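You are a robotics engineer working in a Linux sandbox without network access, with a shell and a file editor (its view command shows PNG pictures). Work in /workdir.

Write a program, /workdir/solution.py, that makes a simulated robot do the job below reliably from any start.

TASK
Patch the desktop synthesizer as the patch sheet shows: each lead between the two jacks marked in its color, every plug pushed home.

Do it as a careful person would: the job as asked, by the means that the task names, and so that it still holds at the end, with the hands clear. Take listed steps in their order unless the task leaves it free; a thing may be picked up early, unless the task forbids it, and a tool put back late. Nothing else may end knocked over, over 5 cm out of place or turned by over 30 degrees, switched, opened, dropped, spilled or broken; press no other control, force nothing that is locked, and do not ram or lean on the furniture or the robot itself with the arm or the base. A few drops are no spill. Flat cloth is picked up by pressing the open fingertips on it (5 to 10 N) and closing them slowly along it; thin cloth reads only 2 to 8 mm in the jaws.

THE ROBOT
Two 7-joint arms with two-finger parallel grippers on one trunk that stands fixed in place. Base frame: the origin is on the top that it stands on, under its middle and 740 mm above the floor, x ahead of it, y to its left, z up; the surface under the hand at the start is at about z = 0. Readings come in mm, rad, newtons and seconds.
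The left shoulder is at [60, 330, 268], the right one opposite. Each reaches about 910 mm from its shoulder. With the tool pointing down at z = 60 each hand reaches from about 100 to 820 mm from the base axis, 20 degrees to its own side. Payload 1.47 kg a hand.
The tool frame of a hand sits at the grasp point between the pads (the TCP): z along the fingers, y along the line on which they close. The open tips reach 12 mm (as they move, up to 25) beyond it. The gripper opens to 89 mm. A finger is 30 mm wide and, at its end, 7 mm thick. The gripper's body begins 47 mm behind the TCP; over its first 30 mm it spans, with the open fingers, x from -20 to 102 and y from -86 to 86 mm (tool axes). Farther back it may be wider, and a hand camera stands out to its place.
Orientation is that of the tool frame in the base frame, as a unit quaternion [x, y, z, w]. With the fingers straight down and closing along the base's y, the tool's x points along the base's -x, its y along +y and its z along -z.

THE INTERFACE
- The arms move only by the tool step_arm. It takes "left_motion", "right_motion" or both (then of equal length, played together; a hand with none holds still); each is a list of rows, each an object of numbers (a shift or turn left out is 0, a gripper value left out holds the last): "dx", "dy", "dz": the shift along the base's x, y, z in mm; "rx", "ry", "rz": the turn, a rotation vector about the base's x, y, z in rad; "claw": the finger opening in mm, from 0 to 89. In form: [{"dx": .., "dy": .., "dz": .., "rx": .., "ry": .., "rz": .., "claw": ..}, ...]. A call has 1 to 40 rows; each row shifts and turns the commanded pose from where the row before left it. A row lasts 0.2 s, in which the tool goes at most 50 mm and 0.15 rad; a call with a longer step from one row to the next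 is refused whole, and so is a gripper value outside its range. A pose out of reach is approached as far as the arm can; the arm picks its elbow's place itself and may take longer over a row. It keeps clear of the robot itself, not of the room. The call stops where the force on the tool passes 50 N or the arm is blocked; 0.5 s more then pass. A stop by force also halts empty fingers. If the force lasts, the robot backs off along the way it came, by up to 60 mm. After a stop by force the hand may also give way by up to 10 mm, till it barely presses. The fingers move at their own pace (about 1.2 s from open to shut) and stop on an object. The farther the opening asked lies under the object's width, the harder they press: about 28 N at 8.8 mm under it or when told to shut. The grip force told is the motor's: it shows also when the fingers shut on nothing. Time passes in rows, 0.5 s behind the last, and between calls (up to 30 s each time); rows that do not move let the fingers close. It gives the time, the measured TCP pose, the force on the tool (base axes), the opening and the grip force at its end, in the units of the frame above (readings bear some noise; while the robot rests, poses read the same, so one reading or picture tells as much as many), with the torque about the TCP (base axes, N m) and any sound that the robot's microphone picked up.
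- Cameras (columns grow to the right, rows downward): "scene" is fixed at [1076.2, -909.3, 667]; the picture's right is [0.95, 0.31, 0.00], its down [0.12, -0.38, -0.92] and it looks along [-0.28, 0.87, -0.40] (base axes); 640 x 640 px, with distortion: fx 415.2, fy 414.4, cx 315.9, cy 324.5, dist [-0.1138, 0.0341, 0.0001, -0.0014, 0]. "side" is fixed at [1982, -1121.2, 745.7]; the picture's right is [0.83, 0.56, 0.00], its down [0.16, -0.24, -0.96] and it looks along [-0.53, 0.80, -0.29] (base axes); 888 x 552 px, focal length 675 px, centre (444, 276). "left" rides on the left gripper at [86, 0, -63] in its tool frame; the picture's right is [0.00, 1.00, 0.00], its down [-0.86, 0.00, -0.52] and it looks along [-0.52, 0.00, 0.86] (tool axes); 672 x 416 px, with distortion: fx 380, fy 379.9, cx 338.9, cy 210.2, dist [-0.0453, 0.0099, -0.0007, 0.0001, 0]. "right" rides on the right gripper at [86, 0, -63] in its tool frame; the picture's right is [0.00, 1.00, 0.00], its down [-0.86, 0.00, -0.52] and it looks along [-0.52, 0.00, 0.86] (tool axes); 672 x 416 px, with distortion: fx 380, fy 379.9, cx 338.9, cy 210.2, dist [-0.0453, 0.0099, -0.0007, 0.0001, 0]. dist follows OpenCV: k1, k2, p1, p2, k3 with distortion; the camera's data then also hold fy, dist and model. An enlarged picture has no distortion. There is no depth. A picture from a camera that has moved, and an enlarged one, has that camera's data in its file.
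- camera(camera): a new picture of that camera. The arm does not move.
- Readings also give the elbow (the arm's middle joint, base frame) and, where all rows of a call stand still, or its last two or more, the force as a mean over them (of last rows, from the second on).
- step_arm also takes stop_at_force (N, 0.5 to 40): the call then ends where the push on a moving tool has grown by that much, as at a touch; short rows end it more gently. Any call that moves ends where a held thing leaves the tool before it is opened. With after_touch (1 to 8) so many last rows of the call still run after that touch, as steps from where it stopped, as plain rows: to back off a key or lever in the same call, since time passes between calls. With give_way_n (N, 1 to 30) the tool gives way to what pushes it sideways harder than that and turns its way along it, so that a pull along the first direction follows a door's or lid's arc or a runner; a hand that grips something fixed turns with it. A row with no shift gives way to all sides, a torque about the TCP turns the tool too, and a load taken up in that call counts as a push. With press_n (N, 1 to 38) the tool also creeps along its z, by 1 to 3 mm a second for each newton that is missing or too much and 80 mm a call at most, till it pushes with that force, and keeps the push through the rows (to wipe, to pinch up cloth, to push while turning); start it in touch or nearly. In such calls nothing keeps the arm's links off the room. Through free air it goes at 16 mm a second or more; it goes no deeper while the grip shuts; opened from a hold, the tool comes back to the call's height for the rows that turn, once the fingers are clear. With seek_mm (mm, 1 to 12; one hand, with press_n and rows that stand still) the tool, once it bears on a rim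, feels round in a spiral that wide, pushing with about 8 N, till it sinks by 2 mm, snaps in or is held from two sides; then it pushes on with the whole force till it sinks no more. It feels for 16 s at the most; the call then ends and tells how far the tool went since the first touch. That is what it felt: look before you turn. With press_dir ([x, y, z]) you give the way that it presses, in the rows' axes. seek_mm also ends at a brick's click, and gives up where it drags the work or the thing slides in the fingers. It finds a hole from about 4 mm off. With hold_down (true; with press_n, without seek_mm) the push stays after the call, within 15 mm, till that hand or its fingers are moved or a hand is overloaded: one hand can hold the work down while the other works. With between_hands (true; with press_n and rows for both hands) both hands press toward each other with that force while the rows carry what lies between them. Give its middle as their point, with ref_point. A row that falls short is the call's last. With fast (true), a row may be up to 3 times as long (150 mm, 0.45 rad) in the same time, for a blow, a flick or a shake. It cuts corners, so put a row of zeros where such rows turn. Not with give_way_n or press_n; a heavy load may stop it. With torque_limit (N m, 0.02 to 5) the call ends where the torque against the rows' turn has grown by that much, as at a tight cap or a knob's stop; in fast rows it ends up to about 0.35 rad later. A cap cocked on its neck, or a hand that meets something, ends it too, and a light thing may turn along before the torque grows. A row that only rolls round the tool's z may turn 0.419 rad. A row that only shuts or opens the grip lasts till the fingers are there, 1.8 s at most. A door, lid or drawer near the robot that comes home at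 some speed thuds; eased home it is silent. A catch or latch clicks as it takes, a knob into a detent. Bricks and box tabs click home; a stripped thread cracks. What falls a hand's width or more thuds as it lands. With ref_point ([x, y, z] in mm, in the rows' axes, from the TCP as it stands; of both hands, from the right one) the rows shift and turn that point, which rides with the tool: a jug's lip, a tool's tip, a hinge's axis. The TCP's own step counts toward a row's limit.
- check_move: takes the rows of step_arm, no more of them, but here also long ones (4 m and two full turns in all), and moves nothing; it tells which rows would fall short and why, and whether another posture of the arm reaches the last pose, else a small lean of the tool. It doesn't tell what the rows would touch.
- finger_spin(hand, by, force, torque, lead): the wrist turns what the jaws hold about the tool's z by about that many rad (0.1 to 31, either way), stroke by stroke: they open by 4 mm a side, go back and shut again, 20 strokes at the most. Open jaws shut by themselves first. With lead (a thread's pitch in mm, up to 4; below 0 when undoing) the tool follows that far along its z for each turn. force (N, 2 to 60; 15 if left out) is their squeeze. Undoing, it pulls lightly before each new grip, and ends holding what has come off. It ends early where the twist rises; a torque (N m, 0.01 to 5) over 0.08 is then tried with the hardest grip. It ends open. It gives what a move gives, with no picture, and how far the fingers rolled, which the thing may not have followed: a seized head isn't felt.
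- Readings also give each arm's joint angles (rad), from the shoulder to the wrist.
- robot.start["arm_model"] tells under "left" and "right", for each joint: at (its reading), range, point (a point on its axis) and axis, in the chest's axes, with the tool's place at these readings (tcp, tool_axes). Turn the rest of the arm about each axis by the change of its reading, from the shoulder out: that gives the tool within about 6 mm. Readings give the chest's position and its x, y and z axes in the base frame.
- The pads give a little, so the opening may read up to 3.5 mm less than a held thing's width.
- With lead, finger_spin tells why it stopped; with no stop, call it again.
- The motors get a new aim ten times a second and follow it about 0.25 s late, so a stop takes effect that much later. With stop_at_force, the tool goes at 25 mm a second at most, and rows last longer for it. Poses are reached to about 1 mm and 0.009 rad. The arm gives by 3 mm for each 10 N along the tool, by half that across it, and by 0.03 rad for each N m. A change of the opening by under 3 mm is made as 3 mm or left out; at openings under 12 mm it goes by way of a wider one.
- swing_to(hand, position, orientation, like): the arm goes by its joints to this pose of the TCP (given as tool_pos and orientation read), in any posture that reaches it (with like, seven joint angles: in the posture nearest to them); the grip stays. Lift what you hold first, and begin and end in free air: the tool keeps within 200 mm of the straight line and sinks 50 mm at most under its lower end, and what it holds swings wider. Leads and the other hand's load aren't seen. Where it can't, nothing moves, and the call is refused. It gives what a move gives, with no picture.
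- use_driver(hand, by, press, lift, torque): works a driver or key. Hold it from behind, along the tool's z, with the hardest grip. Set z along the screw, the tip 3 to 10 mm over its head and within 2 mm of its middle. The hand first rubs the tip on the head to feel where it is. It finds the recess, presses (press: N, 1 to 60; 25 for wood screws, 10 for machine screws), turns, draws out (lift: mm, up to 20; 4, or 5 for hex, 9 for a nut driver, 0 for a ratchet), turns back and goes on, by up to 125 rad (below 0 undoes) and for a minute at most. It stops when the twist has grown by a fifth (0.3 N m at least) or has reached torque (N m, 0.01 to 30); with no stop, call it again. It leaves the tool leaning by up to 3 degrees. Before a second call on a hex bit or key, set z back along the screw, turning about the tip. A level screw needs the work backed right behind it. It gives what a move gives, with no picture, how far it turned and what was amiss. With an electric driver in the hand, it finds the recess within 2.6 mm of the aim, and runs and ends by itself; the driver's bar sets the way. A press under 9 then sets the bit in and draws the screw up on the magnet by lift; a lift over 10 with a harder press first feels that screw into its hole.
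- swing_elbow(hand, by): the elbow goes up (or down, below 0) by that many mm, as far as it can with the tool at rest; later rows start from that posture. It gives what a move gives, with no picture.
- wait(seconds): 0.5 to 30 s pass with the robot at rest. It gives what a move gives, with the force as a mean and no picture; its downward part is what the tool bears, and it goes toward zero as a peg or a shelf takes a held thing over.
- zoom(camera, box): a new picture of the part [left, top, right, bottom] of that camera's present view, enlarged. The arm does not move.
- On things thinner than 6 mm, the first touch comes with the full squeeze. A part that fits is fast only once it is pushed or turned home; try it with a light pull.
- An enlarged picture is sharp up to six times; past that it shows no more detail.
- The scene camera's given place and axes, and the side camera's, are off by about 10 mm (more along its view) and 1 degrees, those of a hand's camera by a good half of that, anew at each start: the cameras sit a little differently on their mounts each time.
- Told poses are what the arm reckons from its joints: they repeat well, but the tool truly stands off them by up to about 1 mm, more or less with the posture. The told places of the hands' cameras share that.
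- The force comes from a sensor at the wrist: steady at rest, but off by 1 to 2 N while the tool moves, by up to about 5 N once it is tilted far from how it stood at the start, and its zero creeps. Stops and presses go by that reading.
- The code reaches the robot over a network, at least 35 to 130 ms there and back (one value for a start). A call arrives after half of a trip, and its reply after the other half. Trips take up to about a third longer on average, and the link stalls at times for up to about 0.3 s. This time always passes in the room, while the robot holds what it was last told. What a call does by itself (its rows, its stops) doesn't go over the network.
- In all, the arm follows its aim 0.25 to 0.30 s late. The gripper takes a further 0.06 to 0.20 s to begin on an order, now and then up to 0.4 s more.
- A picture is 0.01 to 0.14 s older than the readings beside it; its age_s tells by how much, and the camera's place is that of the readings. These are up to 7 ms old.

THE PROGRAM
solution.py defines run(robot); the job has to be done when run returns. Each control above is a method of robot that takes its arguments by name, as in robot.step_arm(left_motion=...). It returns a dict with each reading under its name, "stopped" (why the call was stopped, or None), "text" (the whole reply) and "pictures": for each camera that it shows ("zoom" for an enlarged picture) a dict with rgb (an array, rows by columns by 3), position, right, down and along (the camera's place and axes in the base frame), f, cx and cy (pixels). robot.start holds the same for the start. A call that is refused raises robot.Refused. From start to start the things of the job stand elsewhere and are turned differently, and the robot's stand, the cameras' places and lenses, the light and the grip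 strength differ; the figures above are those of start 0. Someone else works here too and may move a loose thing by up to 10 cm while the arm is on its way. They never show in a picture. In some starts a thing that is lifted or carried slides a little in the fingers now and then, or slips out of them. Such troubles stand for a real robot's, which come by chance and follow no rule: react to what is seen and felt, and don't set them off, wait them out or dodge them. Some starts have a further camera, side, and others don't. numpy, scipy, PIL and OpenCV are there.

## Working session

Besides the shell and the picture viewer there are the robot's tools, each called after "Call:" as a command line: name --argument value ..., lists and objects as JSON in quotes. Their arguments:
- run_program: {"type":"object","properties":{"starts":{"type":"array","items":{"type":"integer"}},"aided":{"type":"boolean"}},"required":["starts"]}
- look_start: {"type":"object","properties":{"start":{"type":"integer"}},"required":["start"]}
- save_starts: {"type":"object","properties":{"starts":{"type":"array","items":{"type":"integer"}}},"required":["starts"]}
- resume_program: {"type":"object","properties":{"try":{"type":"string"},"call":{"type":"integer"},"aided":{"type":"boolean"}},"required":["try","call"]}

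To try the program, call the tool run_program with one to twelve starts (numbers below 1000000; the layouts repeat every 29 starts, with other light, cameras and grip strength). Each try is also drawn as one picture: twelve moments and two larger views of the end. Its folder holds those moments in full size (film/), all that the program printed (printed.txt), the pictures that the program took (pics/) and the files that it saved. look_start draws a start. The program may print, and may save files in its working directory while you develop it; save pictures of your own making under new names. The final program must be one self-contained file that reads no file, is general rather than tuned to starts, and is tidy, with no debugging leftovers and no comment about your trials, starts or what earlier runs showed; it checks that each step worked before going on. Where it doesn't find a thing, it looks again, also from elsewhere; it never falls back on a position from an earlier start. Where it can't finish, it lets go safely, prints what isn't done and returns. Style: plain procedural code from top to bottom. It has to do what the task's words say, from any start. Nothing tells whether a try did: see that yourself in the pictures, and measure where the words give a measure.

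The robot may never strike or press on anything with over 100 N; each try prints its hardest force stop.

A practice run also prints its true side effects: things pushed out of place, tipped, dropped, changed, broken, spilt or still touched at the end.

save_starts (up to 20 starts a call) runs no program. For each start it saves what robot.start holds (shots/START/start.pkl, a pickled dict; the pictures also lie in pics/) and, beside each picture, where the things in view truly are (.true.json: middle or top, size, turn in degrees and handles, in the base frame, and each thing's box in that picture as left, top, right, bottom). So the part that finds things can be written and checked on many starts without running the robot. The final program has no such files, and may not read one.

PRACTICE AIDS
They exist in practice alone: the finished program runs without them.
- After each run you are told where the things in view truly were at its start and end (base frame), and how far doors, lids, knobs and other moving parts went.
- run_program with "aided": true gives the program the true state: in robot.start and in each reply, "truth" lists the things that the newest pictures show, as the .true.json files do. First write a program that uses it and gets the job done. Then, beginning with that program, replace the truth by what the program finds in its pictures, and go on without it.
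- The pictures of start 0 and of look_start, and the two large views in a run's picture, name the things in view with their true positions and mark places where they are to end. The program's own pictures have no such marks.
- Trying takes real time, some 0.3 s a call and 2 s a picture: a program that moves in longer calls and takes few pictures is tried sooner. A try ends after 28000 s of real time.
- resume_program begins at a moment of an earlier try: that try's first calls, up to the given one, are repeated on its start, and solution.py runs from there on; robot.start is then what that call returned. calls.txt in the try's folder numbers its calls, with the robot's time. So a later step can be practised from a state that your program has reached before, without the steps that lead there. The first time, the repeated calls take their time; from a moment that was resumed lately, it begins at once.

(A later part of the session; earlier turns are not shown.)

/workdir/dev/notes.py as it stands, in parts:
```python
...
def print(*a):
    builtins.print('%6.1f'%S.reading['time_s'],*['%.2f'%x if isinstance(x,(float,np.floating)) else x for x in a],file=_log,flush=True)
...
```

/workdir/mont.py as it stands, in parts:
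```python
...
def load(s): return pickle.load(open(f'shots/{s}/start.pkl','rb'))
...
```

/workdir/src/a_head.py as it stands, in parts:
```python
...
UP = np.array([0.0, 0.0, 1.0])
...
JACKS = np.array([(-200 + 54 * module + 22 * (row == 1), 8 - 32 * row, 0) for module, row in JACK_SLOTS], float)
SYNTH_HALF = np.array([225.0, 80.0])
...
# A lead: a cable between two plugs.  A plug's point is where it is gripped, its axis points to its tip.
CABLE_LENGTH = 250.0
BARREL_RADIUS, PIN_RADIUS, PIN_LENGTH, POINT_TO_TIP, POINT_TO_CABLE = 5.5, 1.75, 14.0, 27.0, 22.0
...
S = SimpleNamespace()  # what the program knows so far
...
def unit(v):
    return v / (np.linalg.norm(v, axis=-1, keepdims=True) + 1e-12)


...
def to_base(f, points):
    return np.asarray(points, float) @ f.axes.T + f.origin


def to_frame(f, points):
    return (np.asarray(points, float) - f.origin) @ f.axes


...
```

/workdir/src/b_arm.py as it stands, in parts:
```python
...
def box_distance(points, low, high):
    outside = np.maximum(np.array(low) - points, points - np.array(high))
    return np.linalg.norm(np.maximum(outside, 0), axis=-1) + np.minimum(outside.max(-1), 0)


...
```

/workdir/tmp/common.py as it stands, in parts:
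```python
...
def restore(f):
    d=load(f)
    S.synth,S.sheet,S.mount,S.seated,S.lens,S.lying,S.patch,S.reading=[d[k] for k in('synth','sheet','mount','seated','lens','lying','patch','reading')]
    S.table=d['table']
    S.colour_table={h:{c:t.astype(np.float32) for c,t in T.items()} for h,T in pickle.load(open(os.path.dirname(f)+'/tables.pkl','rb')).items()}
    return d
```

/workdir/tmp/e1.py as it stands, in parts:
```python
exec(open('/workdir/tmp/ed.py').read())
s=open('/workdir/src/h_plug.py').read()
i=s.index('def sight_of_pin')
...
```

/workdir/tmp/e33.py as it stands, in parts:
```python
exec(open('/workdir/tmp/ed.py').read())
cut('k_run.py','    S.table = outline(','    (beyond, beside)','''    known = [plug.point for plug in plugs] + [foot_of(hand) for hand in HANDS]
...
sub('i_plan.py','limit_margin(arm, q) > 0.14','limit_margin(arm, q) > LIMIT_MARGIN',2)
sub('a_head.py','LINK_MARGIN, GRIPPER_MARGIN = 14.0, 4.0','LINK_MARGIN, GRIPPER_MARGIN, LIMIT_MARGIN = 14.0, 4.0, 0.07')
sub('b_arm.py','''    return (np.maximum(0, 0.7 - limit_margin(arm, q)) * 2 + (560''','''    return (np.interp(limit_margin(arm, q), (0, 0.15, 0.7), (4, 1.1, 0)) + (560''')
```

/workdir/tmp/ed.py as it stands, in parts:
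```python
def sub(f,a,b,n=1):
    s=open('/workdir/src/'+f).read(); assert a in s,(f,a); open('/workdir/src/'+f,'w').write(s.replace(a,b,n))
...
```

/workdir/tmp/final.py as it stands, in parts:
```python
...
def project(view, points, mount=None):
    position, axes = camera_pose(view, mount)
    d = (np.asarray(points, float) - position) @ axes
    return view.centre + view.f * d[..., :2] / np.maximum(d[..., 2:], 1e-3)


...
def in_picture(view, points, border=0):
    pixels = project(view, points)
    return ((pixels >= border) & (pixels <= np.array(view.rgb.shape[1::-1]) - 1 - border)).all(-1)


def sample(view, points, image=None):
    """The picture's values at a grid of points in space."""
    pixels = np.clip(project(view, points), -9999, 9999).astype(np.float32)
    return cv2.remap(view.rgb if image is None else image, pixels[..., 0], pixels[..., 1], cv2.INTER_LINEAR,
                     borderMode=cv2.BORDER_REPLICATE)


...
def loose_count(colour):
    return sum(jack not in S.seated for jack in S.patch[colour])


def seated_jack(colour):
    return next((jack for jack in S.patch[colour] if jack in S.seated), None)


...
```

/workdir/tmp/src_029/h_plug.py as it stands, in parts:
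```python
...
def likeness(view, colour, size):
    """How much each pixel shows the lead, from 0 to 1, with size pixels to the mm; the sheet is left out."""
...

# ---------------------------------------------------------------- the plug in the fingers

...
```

```bash
cd /workdir && cat /tmp/bash_jobs.1000/9cd01ab2b5d2/stdout /tmp/bash_jobs.1000/9cd01ab2b5d2/stderr
```

```text
13: whi m7/5/2  blu 5/1  pur 4/0  pin 4/1  gre 5/1  yel 6/2  ora 5/1  red 3/0  
12: red m6/3/1  ora 5/1  yel 4/2  gre m6/4/1  pin 3/3  pur 6/1  blu 5/3  whi 3/1  
1: whi 7/2  blu 5/1  pur 4/0  pin 4/1  gre 4/2  yel 6/1  ora 4/1  red 2/0  
3: whi m7/5/2  blu 4/1  pur 4/1  pin 5/1  gre 4/1  yel 6/1  ora 4/1  red 2/0  
4: red m4/3/1  ora 6/1  yel 4/1  gre m6/4/1  pin 4/2  pur m6/5/1  blu 4/3  whi 3/1  
6: whi m8/6/2  blu 5/3  pur 4/1  pin 4/1  gre 5/2  yel 5/1  ora 5/1  red 2/0  
8: whi m7/6/2  blu 5/1  pur 4/0  pin 4/1  gre 5/1  yel 6/2  ora 4/1  red 2/0  
9: whi m7/5/2  blu 4/1  pur 3/0  pin 5/1  gre 4/1  yel m6/5/1  ora 4/1  red 2/0  
15: whi 7/2  blu 4/1  pur 3/0  pin 4/1  gre 4/1  yel 6/1  ora 4/1  red 2/0  
25: red m5/4/1  ora 6/1  yel 4/2  gre 6/1  pin 4/3  pur m6/4/1  blu 4/3  whi 3/1  
26: whi 7/2  blu 5/2  pur 4/2  pin 5/1  gre 5/1  yel 6/1  ora 4/1  red 2/0  
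27: whi 7/2  blu 4/1  pur 3/0  pin 4/1  gre 4/2  yel 6/2  ora 3/1  red 2/1  
28: whi 6/2  blu 4/1  pur 3/0  pin 4/1  gre 4/1  yel 6/1  ora 4/1  red 2/0  
0: red 1/0  ora 2/0  yel 2/1  gre 1/0  pin 2/1  pur 4/1  blu 3/2  whi 2/1  
2: red 2/0  ora 2/1  yel 3/1  gre 3/1  pin 3/1  pur 4/1  blu 4/2  whi 2/1  
5: red 1/1  ora 2/1  yel 4/1  gre 2/0  pin 2/1  pur 3/1  blu 3/2  whi 2/1  
7: red 1/1  ora 2/0  yel 4/1  gre 2/0  pin 4/1  pur 3/1  blu 4/2  whi 3/0  
10: red 2/1  ora 3/1  yel 3/1  gre 3/0  pin 2/1  pur 4/1  blu 3/2  whi 2/1  
11: red 2/1  ora 3/0  yel 3/1  gre 2/0  pin 3/1  pur 4/1  blu 3/2  whi 2/1  
14: red 2/1  ora 2/0  yel 3/1  gre 3/0  pin 3/1  pur 3/1  blu 4/2  whi 3/1  
16: red 2/1  ora 2/0  yel 4/1  gre 2/0  pin 2/1  pur 3/1  blu 3/2  whi 3/1  
17: red 2/1  ora 2/1  yel 3/1  gre 2/0  pin 3/1  pur 3/1  blu 4/2  whi 4/1  
18: red 1/1  ora 2/1  yel 3/1  gre 2/0  pin 2/1  pur 2/1  blu 3/2  whi 2/1  
19: red 2/1  ora 3/0  yel 4/1  gre 2/0  pin 2/1  pur 3/1  blu 3/2  whi 2/1  
20: red 1/1  ora 3/0  yel 3/1  gre 2/0  pin 2/1  pur 3/1  blu 3/2  whi 2/1  
21: red 2/0  ora 2/0  yel 2/1  gre 2/0  pin 2/1  pur 3/1  blu 3/2  whi 3/1  
23: red 2/0  ora 2/0  yel 3/1  gre 3/1  pin 4/0  pur 3/1  blu 4/2  whi 2/1  
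24: red 2/1  ora 3/1  yel 3/1  gre 3/0  pin 3/0  pur 3/1  blu 4/0  whi 2/1  
```

```bash
cd /workdir && cat > tmp/e34.py <<'EOF'
exec(open('/workdir/tmp/ed.py').read())
sub('h_plug.py','''# ---------------------------------------------------------------- the plug in the fingers''','''def trace_cable(colour, views, jack):
    """Follow the cable from its seated plug, keeping the likeliest ways; gives points along it and how well each shows."""
    images = []
    for view in views:
        size = view.f / view.told[0][2]
        image = likeness(view, colour, size)
        thin = image - cv2.morphologyEx(image, cv2.MORPH_OPEN, np.ones((int(14 * size) | 1,) * 2, np.uint8))
        images.append(np.minimum(cv2.GaussianBlur(thin, (0, 0), 1.2 * size), 0.4) / 0.4)
    random, ways = np.random.default_rng(0), UP[None]
    paths, shown, scores = to_base(S.synth, JACKS[jack] + 35 * UP)[None, None], np.ones((1, 1)), np.zeros(1)
    for _ in range(int(CABLE_LENGTH / TRACE_STEP)):
        old = np.repeat(np.arange(len(ways)), 12000 // len(ways))
        new = unit(ways[old] + random.normal(0, 0.2, (len(old), 3)))
        points = paths[old, -1] + TRACE_STEP * new
        seen = np.mean([sample(view, points[None], image)[0] * in_picture(view, points) for view, image in zip(views, images)], 0)
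        free = (points[:, 2] > 0) & (box_distance(to_frame(S.synth, points), (*-SYNTH_HALF, -99), (*SYNTH_HALF, 0)) > 0)
        total = scores[old] + seen ** 2 - 1.2 * ((new - ways[old]) ** 2).sum(1) - 9 * ~free
        order = np.argsort(-total)
        kept = order[np.sort(np.unique(np.round(np.c_[points / 3, 3 * new])[order], axis=0, return_index=True)[1])[:800]]
        paths, shown = np.concatenate([paths[old[kept]], points[kept, None]], 1), np.c_[shown[old[kept]], seen[kept]]
        ways, scores = new[kept], total[kept]
    return paths[0], shown[0]


# ---------------------------------------------------------------- the plug in the fingers''')
sub('a_head.py','CABLE_LENGTH = 250.0','CABLE_LENGTH, TRACE_STEP = 250.0, 8.0')
EOF
python3 tmp/e34.py && ./b.sh dev/truth.py && cat > tmp/c1.py <<'EOF'
from common import *
ims=[]
for f in sys.argv[1:]:
    d=restore(f); V=d['views']
    for c in set(S.seated.values()):
        if m.loose_count(c)!=1: continue
        j=m.seated_jack(c); t=time.time(); P,sh=m.trace_cable(c,V,j)
        print(f[5:],c,j,len(V),'%.1fs'%(time.time()-t),'end',m.to_frame(S.synth,P[-1]).round(),''.join(str(min(9,int(x*10))) for x in sh))
        for v in V[:3]:
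            px=m.project(v,P); im=v.rgb.copy(); c0=(px.min(0)+px.max(0))/2; r=max(np.ptp(px,axis=0).max()/2+30,60)
            M=np.array([[160/r,0,160-c0[0]*160/r],[0,160/r,160-c0[1]*160/r]]); im=cv2.warpAffine(im,M,(320,320),flags=cv2.INTER_CUBIC)
            for p in px: cv2.circle(im,tuple((M[:,:2]@p+M[:,2]).round().astype(int).tolist()),1,(0,255,255),-1)
            ims.append(im)
        ims+=[ims[-1]*0]*(3-len(V[:3]))
ims+=[ims[-1]*0]*(-len(ims)%6)
cv2.imwrite('/workdir/tmp/m.png',np.vstack([np.hstack(ims[i:i+6]) for i in range(0,len(ims),6)])[...,::-1])
EOF
python3 - <<'EOF'
import sys; sys.path.insert(0,'/workdir/tmp')
from common import *
for f in sorted(glob.glob('runs/0[23]*/views/*_search.pkl')):
    d=pickle.load(open(f,'rb')); t=[(c,j) for j,c in d['seated'].items() if list(d['seated'].values()).count(c)==1]
    if t and d['views']:
        j=t[-1][1]; dist=np.linalg.norm((m.to_base(d['synth'],m.JACKS[j])-d['centre'])[:2])
        if dist<190: print(f[5:].replace('/views',''),t,int(dist),end='; ')
EOF
```

```text
020_start0/0382_search.pkl [('red', 1)] 60; 021_start2/0384_search.pkl [('red', 1)] 61; 021_start2/0482_search.pkl [('red', 1)] 82; 022_start2/0606_search.pkl [('yellow', 8)] 182; 022_start2/0780_search.pkl [('yellow', 8)] 182; 022_start2/0796_search.pkl [('yellow', 8)] 38; 022_start5/0577_search.pkl [('yellow', 8)] 117; 022_start5/0695_search.pkl [('yellow', 8)] 101; 022_start7/0427_search.pkl [('orange', 5)] 113; 023_start1/0604_search.pkl [('white', 18)] 182; 023_start4/0477_search.pkl [('red', 1)] 115; 023_start4/0491_search.pkl [('red', 1)] 69; 023_start4/0502_search.pkl [('red', 1)] 60; 023_start4/0526_search.pkl [('red', 1)] 100; 023_start4/0724_search.pkl [('red', 1)] 81; 026_start30/0717_search.pkl [('blue', 11)] 108; 026_start30/0851_search.pkl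 [('blue', 11)] 150; 026_start30/0889_search.pkl [('blue', 11)] 44; 026_start30/1011_search.pkl [('blue', 11)] 160; 026_start30/1041_search.pkl [('blue', 11)] 150; 026_start30/1064_search.pkl [('blue', 11)] 44; 026_start31/1306_search.pkl [('blue', 17)] 92; 026_start31/1759_search.pkl [('green', 10)] 98; 026_start31/1778_search.pkl [('green', 10)] 98; 026_start33/1688_search.pkl [('green', 10)] 145; 030_start37/0472_search.pkl [('white', 15)] 86; 030_start37/0533_search.pkl [('white', 15)] 86; 
```

```bash
cd /workdir && F=""; for x in 023_start1/0604 023_start4/0526 026_start30/0717 026_start30/0889 026_start31/1306 026_start31/1759 026_start33/1688 030_start37/0472; do F="$F runs/${x%/*}/views/${x#*/}_search.pkl"; done; PYTHONPATH=tmp python3 tmp/c1.py $F
```

```text
Traceback (most recent call last):
  File "/workdir/tmp/c1.py", line 1, in <module>
    from common import *
  File "/workdir/tmp/common.py", line 2, in <module>
    import pickle,time,glob,os,json,numpy as np,cv2
ModuleNotFoundError: No module named 'cv2'
```

View /workdir/tmp/m.png

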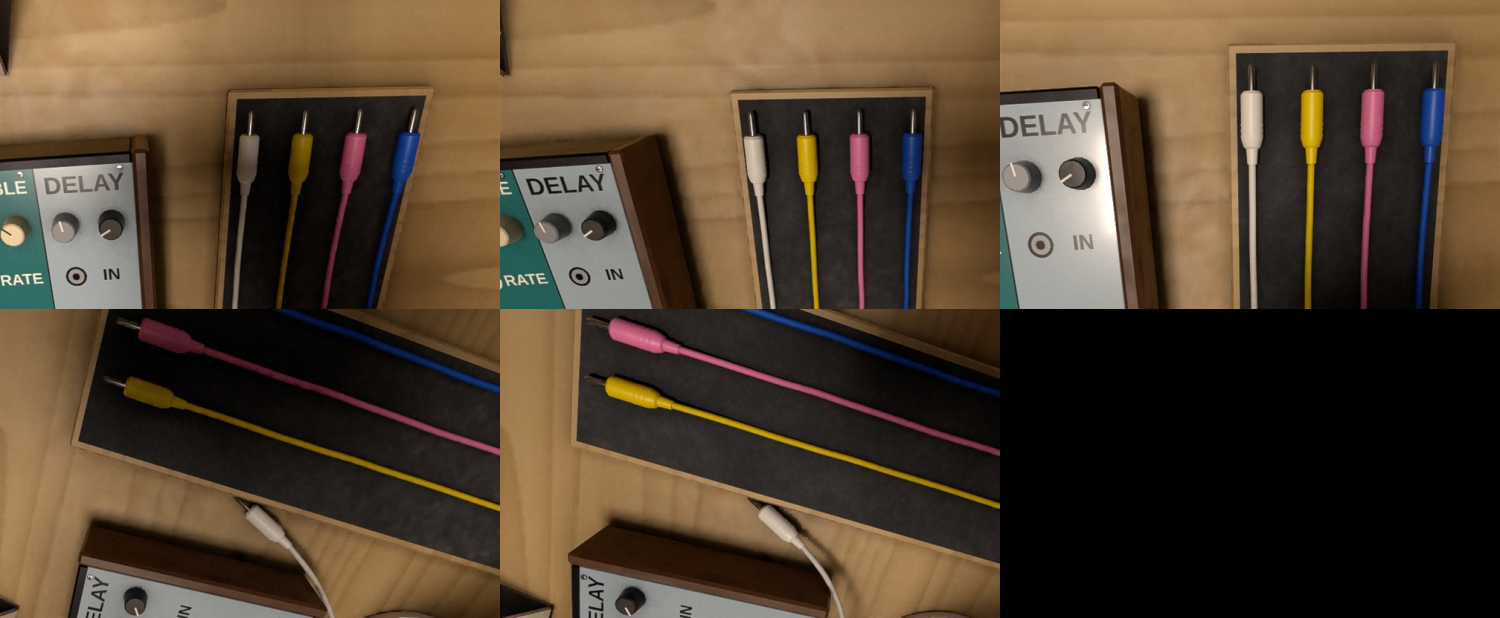

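```bash
cd /workdir && F=""; for x in 023_start1/0604 023_start4/0526 026_start30/0717 026_start30/0889 026_start31/1306 026_start31/1759 026_start33/1688 030_start37/0472; do F="$F runs/${x%/*}/views/${x#*/}_search.pkl"; done; echo $F > tmp/cable_set.txt; python3 tmp/c1.py $F
```

```text
023_start1/views/0604_search.pkl white 18 2 0.6s end [118. -48. 241.] 94316999975678888674799794900999
023_start4/views/0526_search.pkl red 1 3 0.6s end [ -94. -168.  -48.] 90066666666666686899999999999999
026_start30/views/0717_search.pkl blue 11 3 0.7s end [128. -78.  36.] 98999999999996666676699999999999
026_start30/views/0889_search.pkl blue 11 3 0.7s end [-94. -37.  42.] 99996699999999999996665697899965
026_start31/views/1306_search.pkl blue 17 3 0.6s end [ 18. -98. -32.] 99999999996669999710566666666664
026_start31/views/1759_search.pkl green 10 3 0.7s end [-145. -110.  -50.] 99666662996636999966666999999999
026_start33/views/1688_search.pkl green 10 2 0.7s end [-99.   4. 199.] 99999999999999999999999999999999
030_start37/views/0472_search.pkl white 15 3 0.7s end [ 182. -141.  -50.] 95999968999978888899999999753099
```

```bash
cd /workdir && wc -l src/* && cat b.sh d.sh && ls dev && cat src/a_head.py
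```

```text
   139 src/a_head.py
   154 src/b_arm.py
   153 src/c_move.py
    86 src/d_cam.py
   114 src/e_synth.py
    74 src/f_sheet.py
    94 src/g_survey.py
   199 src/h_plug.py
   506 src/i_plan.py
   296 src/j_handle.py
   253 src/k_run.py
     9 src/setup_dev.py
  2077 total
#!/bin/sh
cd /workdir; cat src/[a-k]_*.py | grep -v '^ *note[a-z_]*(' > tmp/final.py; cat tmp/final.py "$@" > solution.py
#!/bin/sh
cd /workdir; cat src/[a-k]_*.py dev/truth.py dev/notes.py "$@" > solution.py; python3 -c "import ast;ast.parse(open('solution.py').read())"
e1.py
e2.py
e3.py
e4.py
e5.py
e6.py
e7.py
e8.py
e9.py
fast.py
few.py
h1.py
h2.py
hang.py
i1.py
kin.py
lib0.py
lib1.py
log.py
n2.py
n4.py
n8.py
notes.py
nul.py
quick.py
rec.py
t_aid.py
t_all.py
t_cal.py
t_survey.py
t_sw.py
truth.py
x1.py
x2.py
x3.py
"""Patch the desktop synthesizer as its patch sheet shows.

Lengths are in mm.  The synthesizer's frame has u along the modules and v toward its back.
"""
from collections import namedtuple
from types import SimpleNamespace

import cv2
import numpy as np
from scipy.optimize import least_squares, linear_sum_assignment
from scipy.spatial.transform import Rotation

HANDS = ("left", "right")
UP = np.array([0.0, 0.0, 1.0])

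# The synthesizer: eight modules side by side, with their jacks as (name, u, v).
MODULES = [("CLOCK", "HALF", None, "OUT"), ("STEPS", "CLOCK", "GATE", "PITCH"),
           ("VOICE", "PITCH", "PULSE", "RAMP"), ("SHAPER", "GATE", None, "OUT"),
           ("FILTER", "IN", "SWEEP", "OUT"), ("AMP", "IN", "LEVEL", "OUT"),
           ("WOBBLE", "RATE", None, "OUT"), ("DELAY", "IN", None, "OUT")]
MODULE_RGB = np.array([(215, 210, 205), (30, 30, 32), (205, 170, 100), (215, 210, 205),
                       (135, 30, 30), (30, 30, 32), (30, 110, 120), (160, 180, 200)], float)
JACK_SLOTS = [(module, row) for module in range(8) for row in range(3) if MODULES[module][row + 1]]
JACK_NAMES = [MODULES[module][0] + " " + MODULES[module][row + 1] for module, row in JACK_SLOTS]
JACKS = np.array([(-200 + 54 * module + 22 * (row == 1), 8 - 32 * row, 0) for module, row in JACK_SLOTS], float)
SYNTH_HALF = np.array([225.0, 80.0])
PANEL_HEIGHT = 50.0
KNOB_V, KNOB_RADIUS, KNOB_HEIGHT = 41.0, 7.5, 12.0  # two on each module, 13 mm from its middle

# The sheet on its easel, and where on its face the panel is drawn.
SHEET_HALF_WIDTH, SHEET_DEPTH, SHEET_HEIGHT = 210.0, 156.0, 265.0
SHEET_LEAN = np.radians(60)
DRAWING_SCALE, DRAWING_MIDDLE = 0.921, 211.0

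# The colours of dots and leads, as shares of the paper's white.
COLOURS = dict(red=(0.75, 0.13, 0.07), orange=(0.95, 0.49, 0.06), yellow=(0.98, 0.87, 0.07),
               green=(0.18, 0.70, 0.24), blue=(0.14, 0.38, 0.90), purple=(0.48, 0.20, 0.72),
               pink=(0.95, 0.49, 0.72), white=(1.0, 1.0, 1.0))
UNMARKED = (0.13, 0.12, 0.10)
BACKGROUNDS = [(0.79, 0.67, 0.50), (0.79, 0.62, 0.38), (0.18, 0.18, 0.19), (0.1, 0.1, 0.1)]  # wood, its shade, felt, black

# A lead: a cable between two plugs.  A plug's point is where it is gripped, its axis points to its tip.
CABLE_LENGTH, TRACE_STEP = 250.0, 8.0
BARREL_RADIUS, PIN_RADIUS, PIN_LENGTH, POINT_TO_TIP, POINT_TO_CABLE = 5.5, 1.75, 14.0, 27.0, 22.0
LOOSE_END_REACH, LOOSE_END_DIP = 215.0, np.radians(17)  # how the other plug lies when one is seated
HANGS_BEHIND, HANGS_BELOW = 65.0, 285.0  # where its tip hangs from the fingertips
BOARD_HEIGHT, BOARD_LENGTH, BOARD_MARGINS = 8.5, 370.0, (38.0, 13.0)  # beyond a plug's point, and beside it

# Points of the tool, and a held plug's tilt from the fingers' way: as picked (each with a cost), and once it stands.
FINGERTIPS, PINCH, PINCH_TO_TIP = np.array([0.0, 0.0, 25.0]), np.array([-11.0, 0.0, 22.0]), 32.0
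GRIP_TILTS, UPRIGHT_TILT = ((np.radians(55), 0.0), (np.radians(66), 1.0)), np.radians(20)
ROLLS = (0.0, 0.3, -0.3, 0.6, -0.6)  # of a grip round the plug
JACK_YAWS = np.radians(np.arange(0, 360, 20))
HOPELESS = 8.0

# An arm as capsules (link, from, to, radius), for the right arm upright, from its shoulder.
ARM_CAPSULES = [
    (0, (0, 0, -268), (0, 0, -240), 62), (0, (0, 0, -215), (0, 0, -110), 52), (1, (0, 0, -75), (0, 0, -35), 50),
    (1, (0, -18, 0), (0, 70, 0), 52), (2, (0, 72, 35), (0, 72, 100), 54), (2, (0, 35, 107), (0, -10, 115), 52),
    (3, (0, 0, 155), (0, 0, 200), 48), (3, (17, 0, 231), (35, 0, 262), 48), (3, (52, 25, 293), (52, -70, 293), 48),
    (4, (33, -78, 318), (-25, -78, 395), 46), (4, (-25, -39, 402), (-25, 0, 410), 46),
    (5, (-25, 0, 445), (-25, 0, 510), 45), (5, (-25, -35, 540), (-25, -70, 590), 38),
    (6, (-25, -65, 635), (-25, 35, 635), 42), (6, (-63, 0, 635), (-101, 0, 615), 42),
    (6, (-101, 0, 650), (-101, 0, 730), 44)]
# A nearly shut gripper with its camera, as spheres (x, y, z, radius) in the tool frame.
FINGER_SPHERES = [(x, y, z, 7.5) for x in (-7.5, 7.5) for y in (-11, 11) for z in (16, 3, -10)]
FINGER_SPHERES += [(x, y, 23.2, 1.5) for x in (-13.5, 13.5) for y in (-15, 15)]
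GRIPPER_SPHERES = [(0, -18, -28, 17), (0, 18, -28, 17), (0, -22, -64, 26), (0, 22, -64, 26), (0, -18, -95, 32),
                   (0, 18, -95, 32), (0, 0, -130, 44), (-44, 0, -98, 26), (89, 0, -79, 22), (60, 0, -102, 13)]
MAST_SPHERES = [(0, 0, 30, 48)] + [(-105 * k / 22, 0, 35 * k, 26) for k in range(2, 22)] + [(-105, 0, 770, 65)]
LINK_MARGIN, GRIPPER_MARGIN, LIMIT_MARGIN = 14.0, 4.0, 0.07
SELF_MARGIN, FINGER_SWEEP = 16.0, 10.0  # the robot keeps about this far from itself, and farther beside its fingers
CLUTTER_HEIGHT = 98.0
ARCH_HEIGHT, HOVER_HEIGHT = 190.0, 215.0
PARKED = np.array([0.8, -0.1, -1.7, 1.7, 0.1, 1.44, 0.0])  # high up and out to the arm's own side

SEARCH_PLACES = [(-300, -70), (300, -70), (0, -170), (0, 0), (-300, -280), (300, -280), (-450, 60), (450, 60)]  # u, v
ESCAPES = [(-30, 0), (-30, 0), (0, 35), (0, -70), (80, 35), (0, 40), (-40, -80), (-40, 40), (0, 0)]  # ahead, aside
OPENING = 19.0
FIRM_WIDTH = 10.75  # a narrower grip has only the barrel's upper side

Station = namedtuple("Station", "place yaw lean roll", defaults=[0.0, 0.0])  # the fingertips and the tool's angles
S = SimpleNamespace()  # what the program knows so far


class Setback(Exception):
    """A step did not work."""


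# ---------------------------------------------------------------- geometry

def unit(v):
    return v / (np.linalg.norm(v, axis=-1, keepdims=True) + 1e-12)


def turn(vector):
    return Rotation.from_rotvec(vector).as_matrix()


def heading(yaw):
    return np.stack([np.cos(yaw), np.sin(yaw), np.zeros_like(yaw, float)], -1)


def yaw_of(v):
    return np.arctan2(v[..., 1], v[..., 0])


def wrap(angle):
    return (angle + np.pi) % (2 * np.pi) - np.pi


def frame(origin, yaw):
    return SimpleNamespace(origin=np.array(origin, float), yaw=yaw, axes=turn(UP * yaw))


def to_base(f, points):
    return np.asarray(points, float) @ f.axes.T + f.origin


def to_frame(f, points):
    return (np.asarray(points, float) - f.origin) @ f.axes


def tool_axes(yaw, lean, roll=0.0):
    """Fingers down, camera toward yaw; a positive lean points the fingers toward the camera's side."""
    return Rotation.from_euler("ZXY", [yaw, roll, -lean]).as_matrix() * [1, -1, -1]


def between(start, end, step=20.0, step_angle=0.08):
    """Poses (position, axes) in even steps from start (left out) to end."""
    shift = end[0] - start[0]
    spin = Rotation.from_matrix(end[1] @ start[1].T).as_rotvec()
    n = int(max(1, np.ceil(np.linalg.norm(shift) / step), np.ceil(np.linalg.norm(spin) / step_angle)))
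    return [(start[0] + shift * k / n, turn(spin * k / n) @ start[1]) for k in range(1, n + 1)]


def shifted(pose, shift):
    return pose[0] + shift, pose[1]
```

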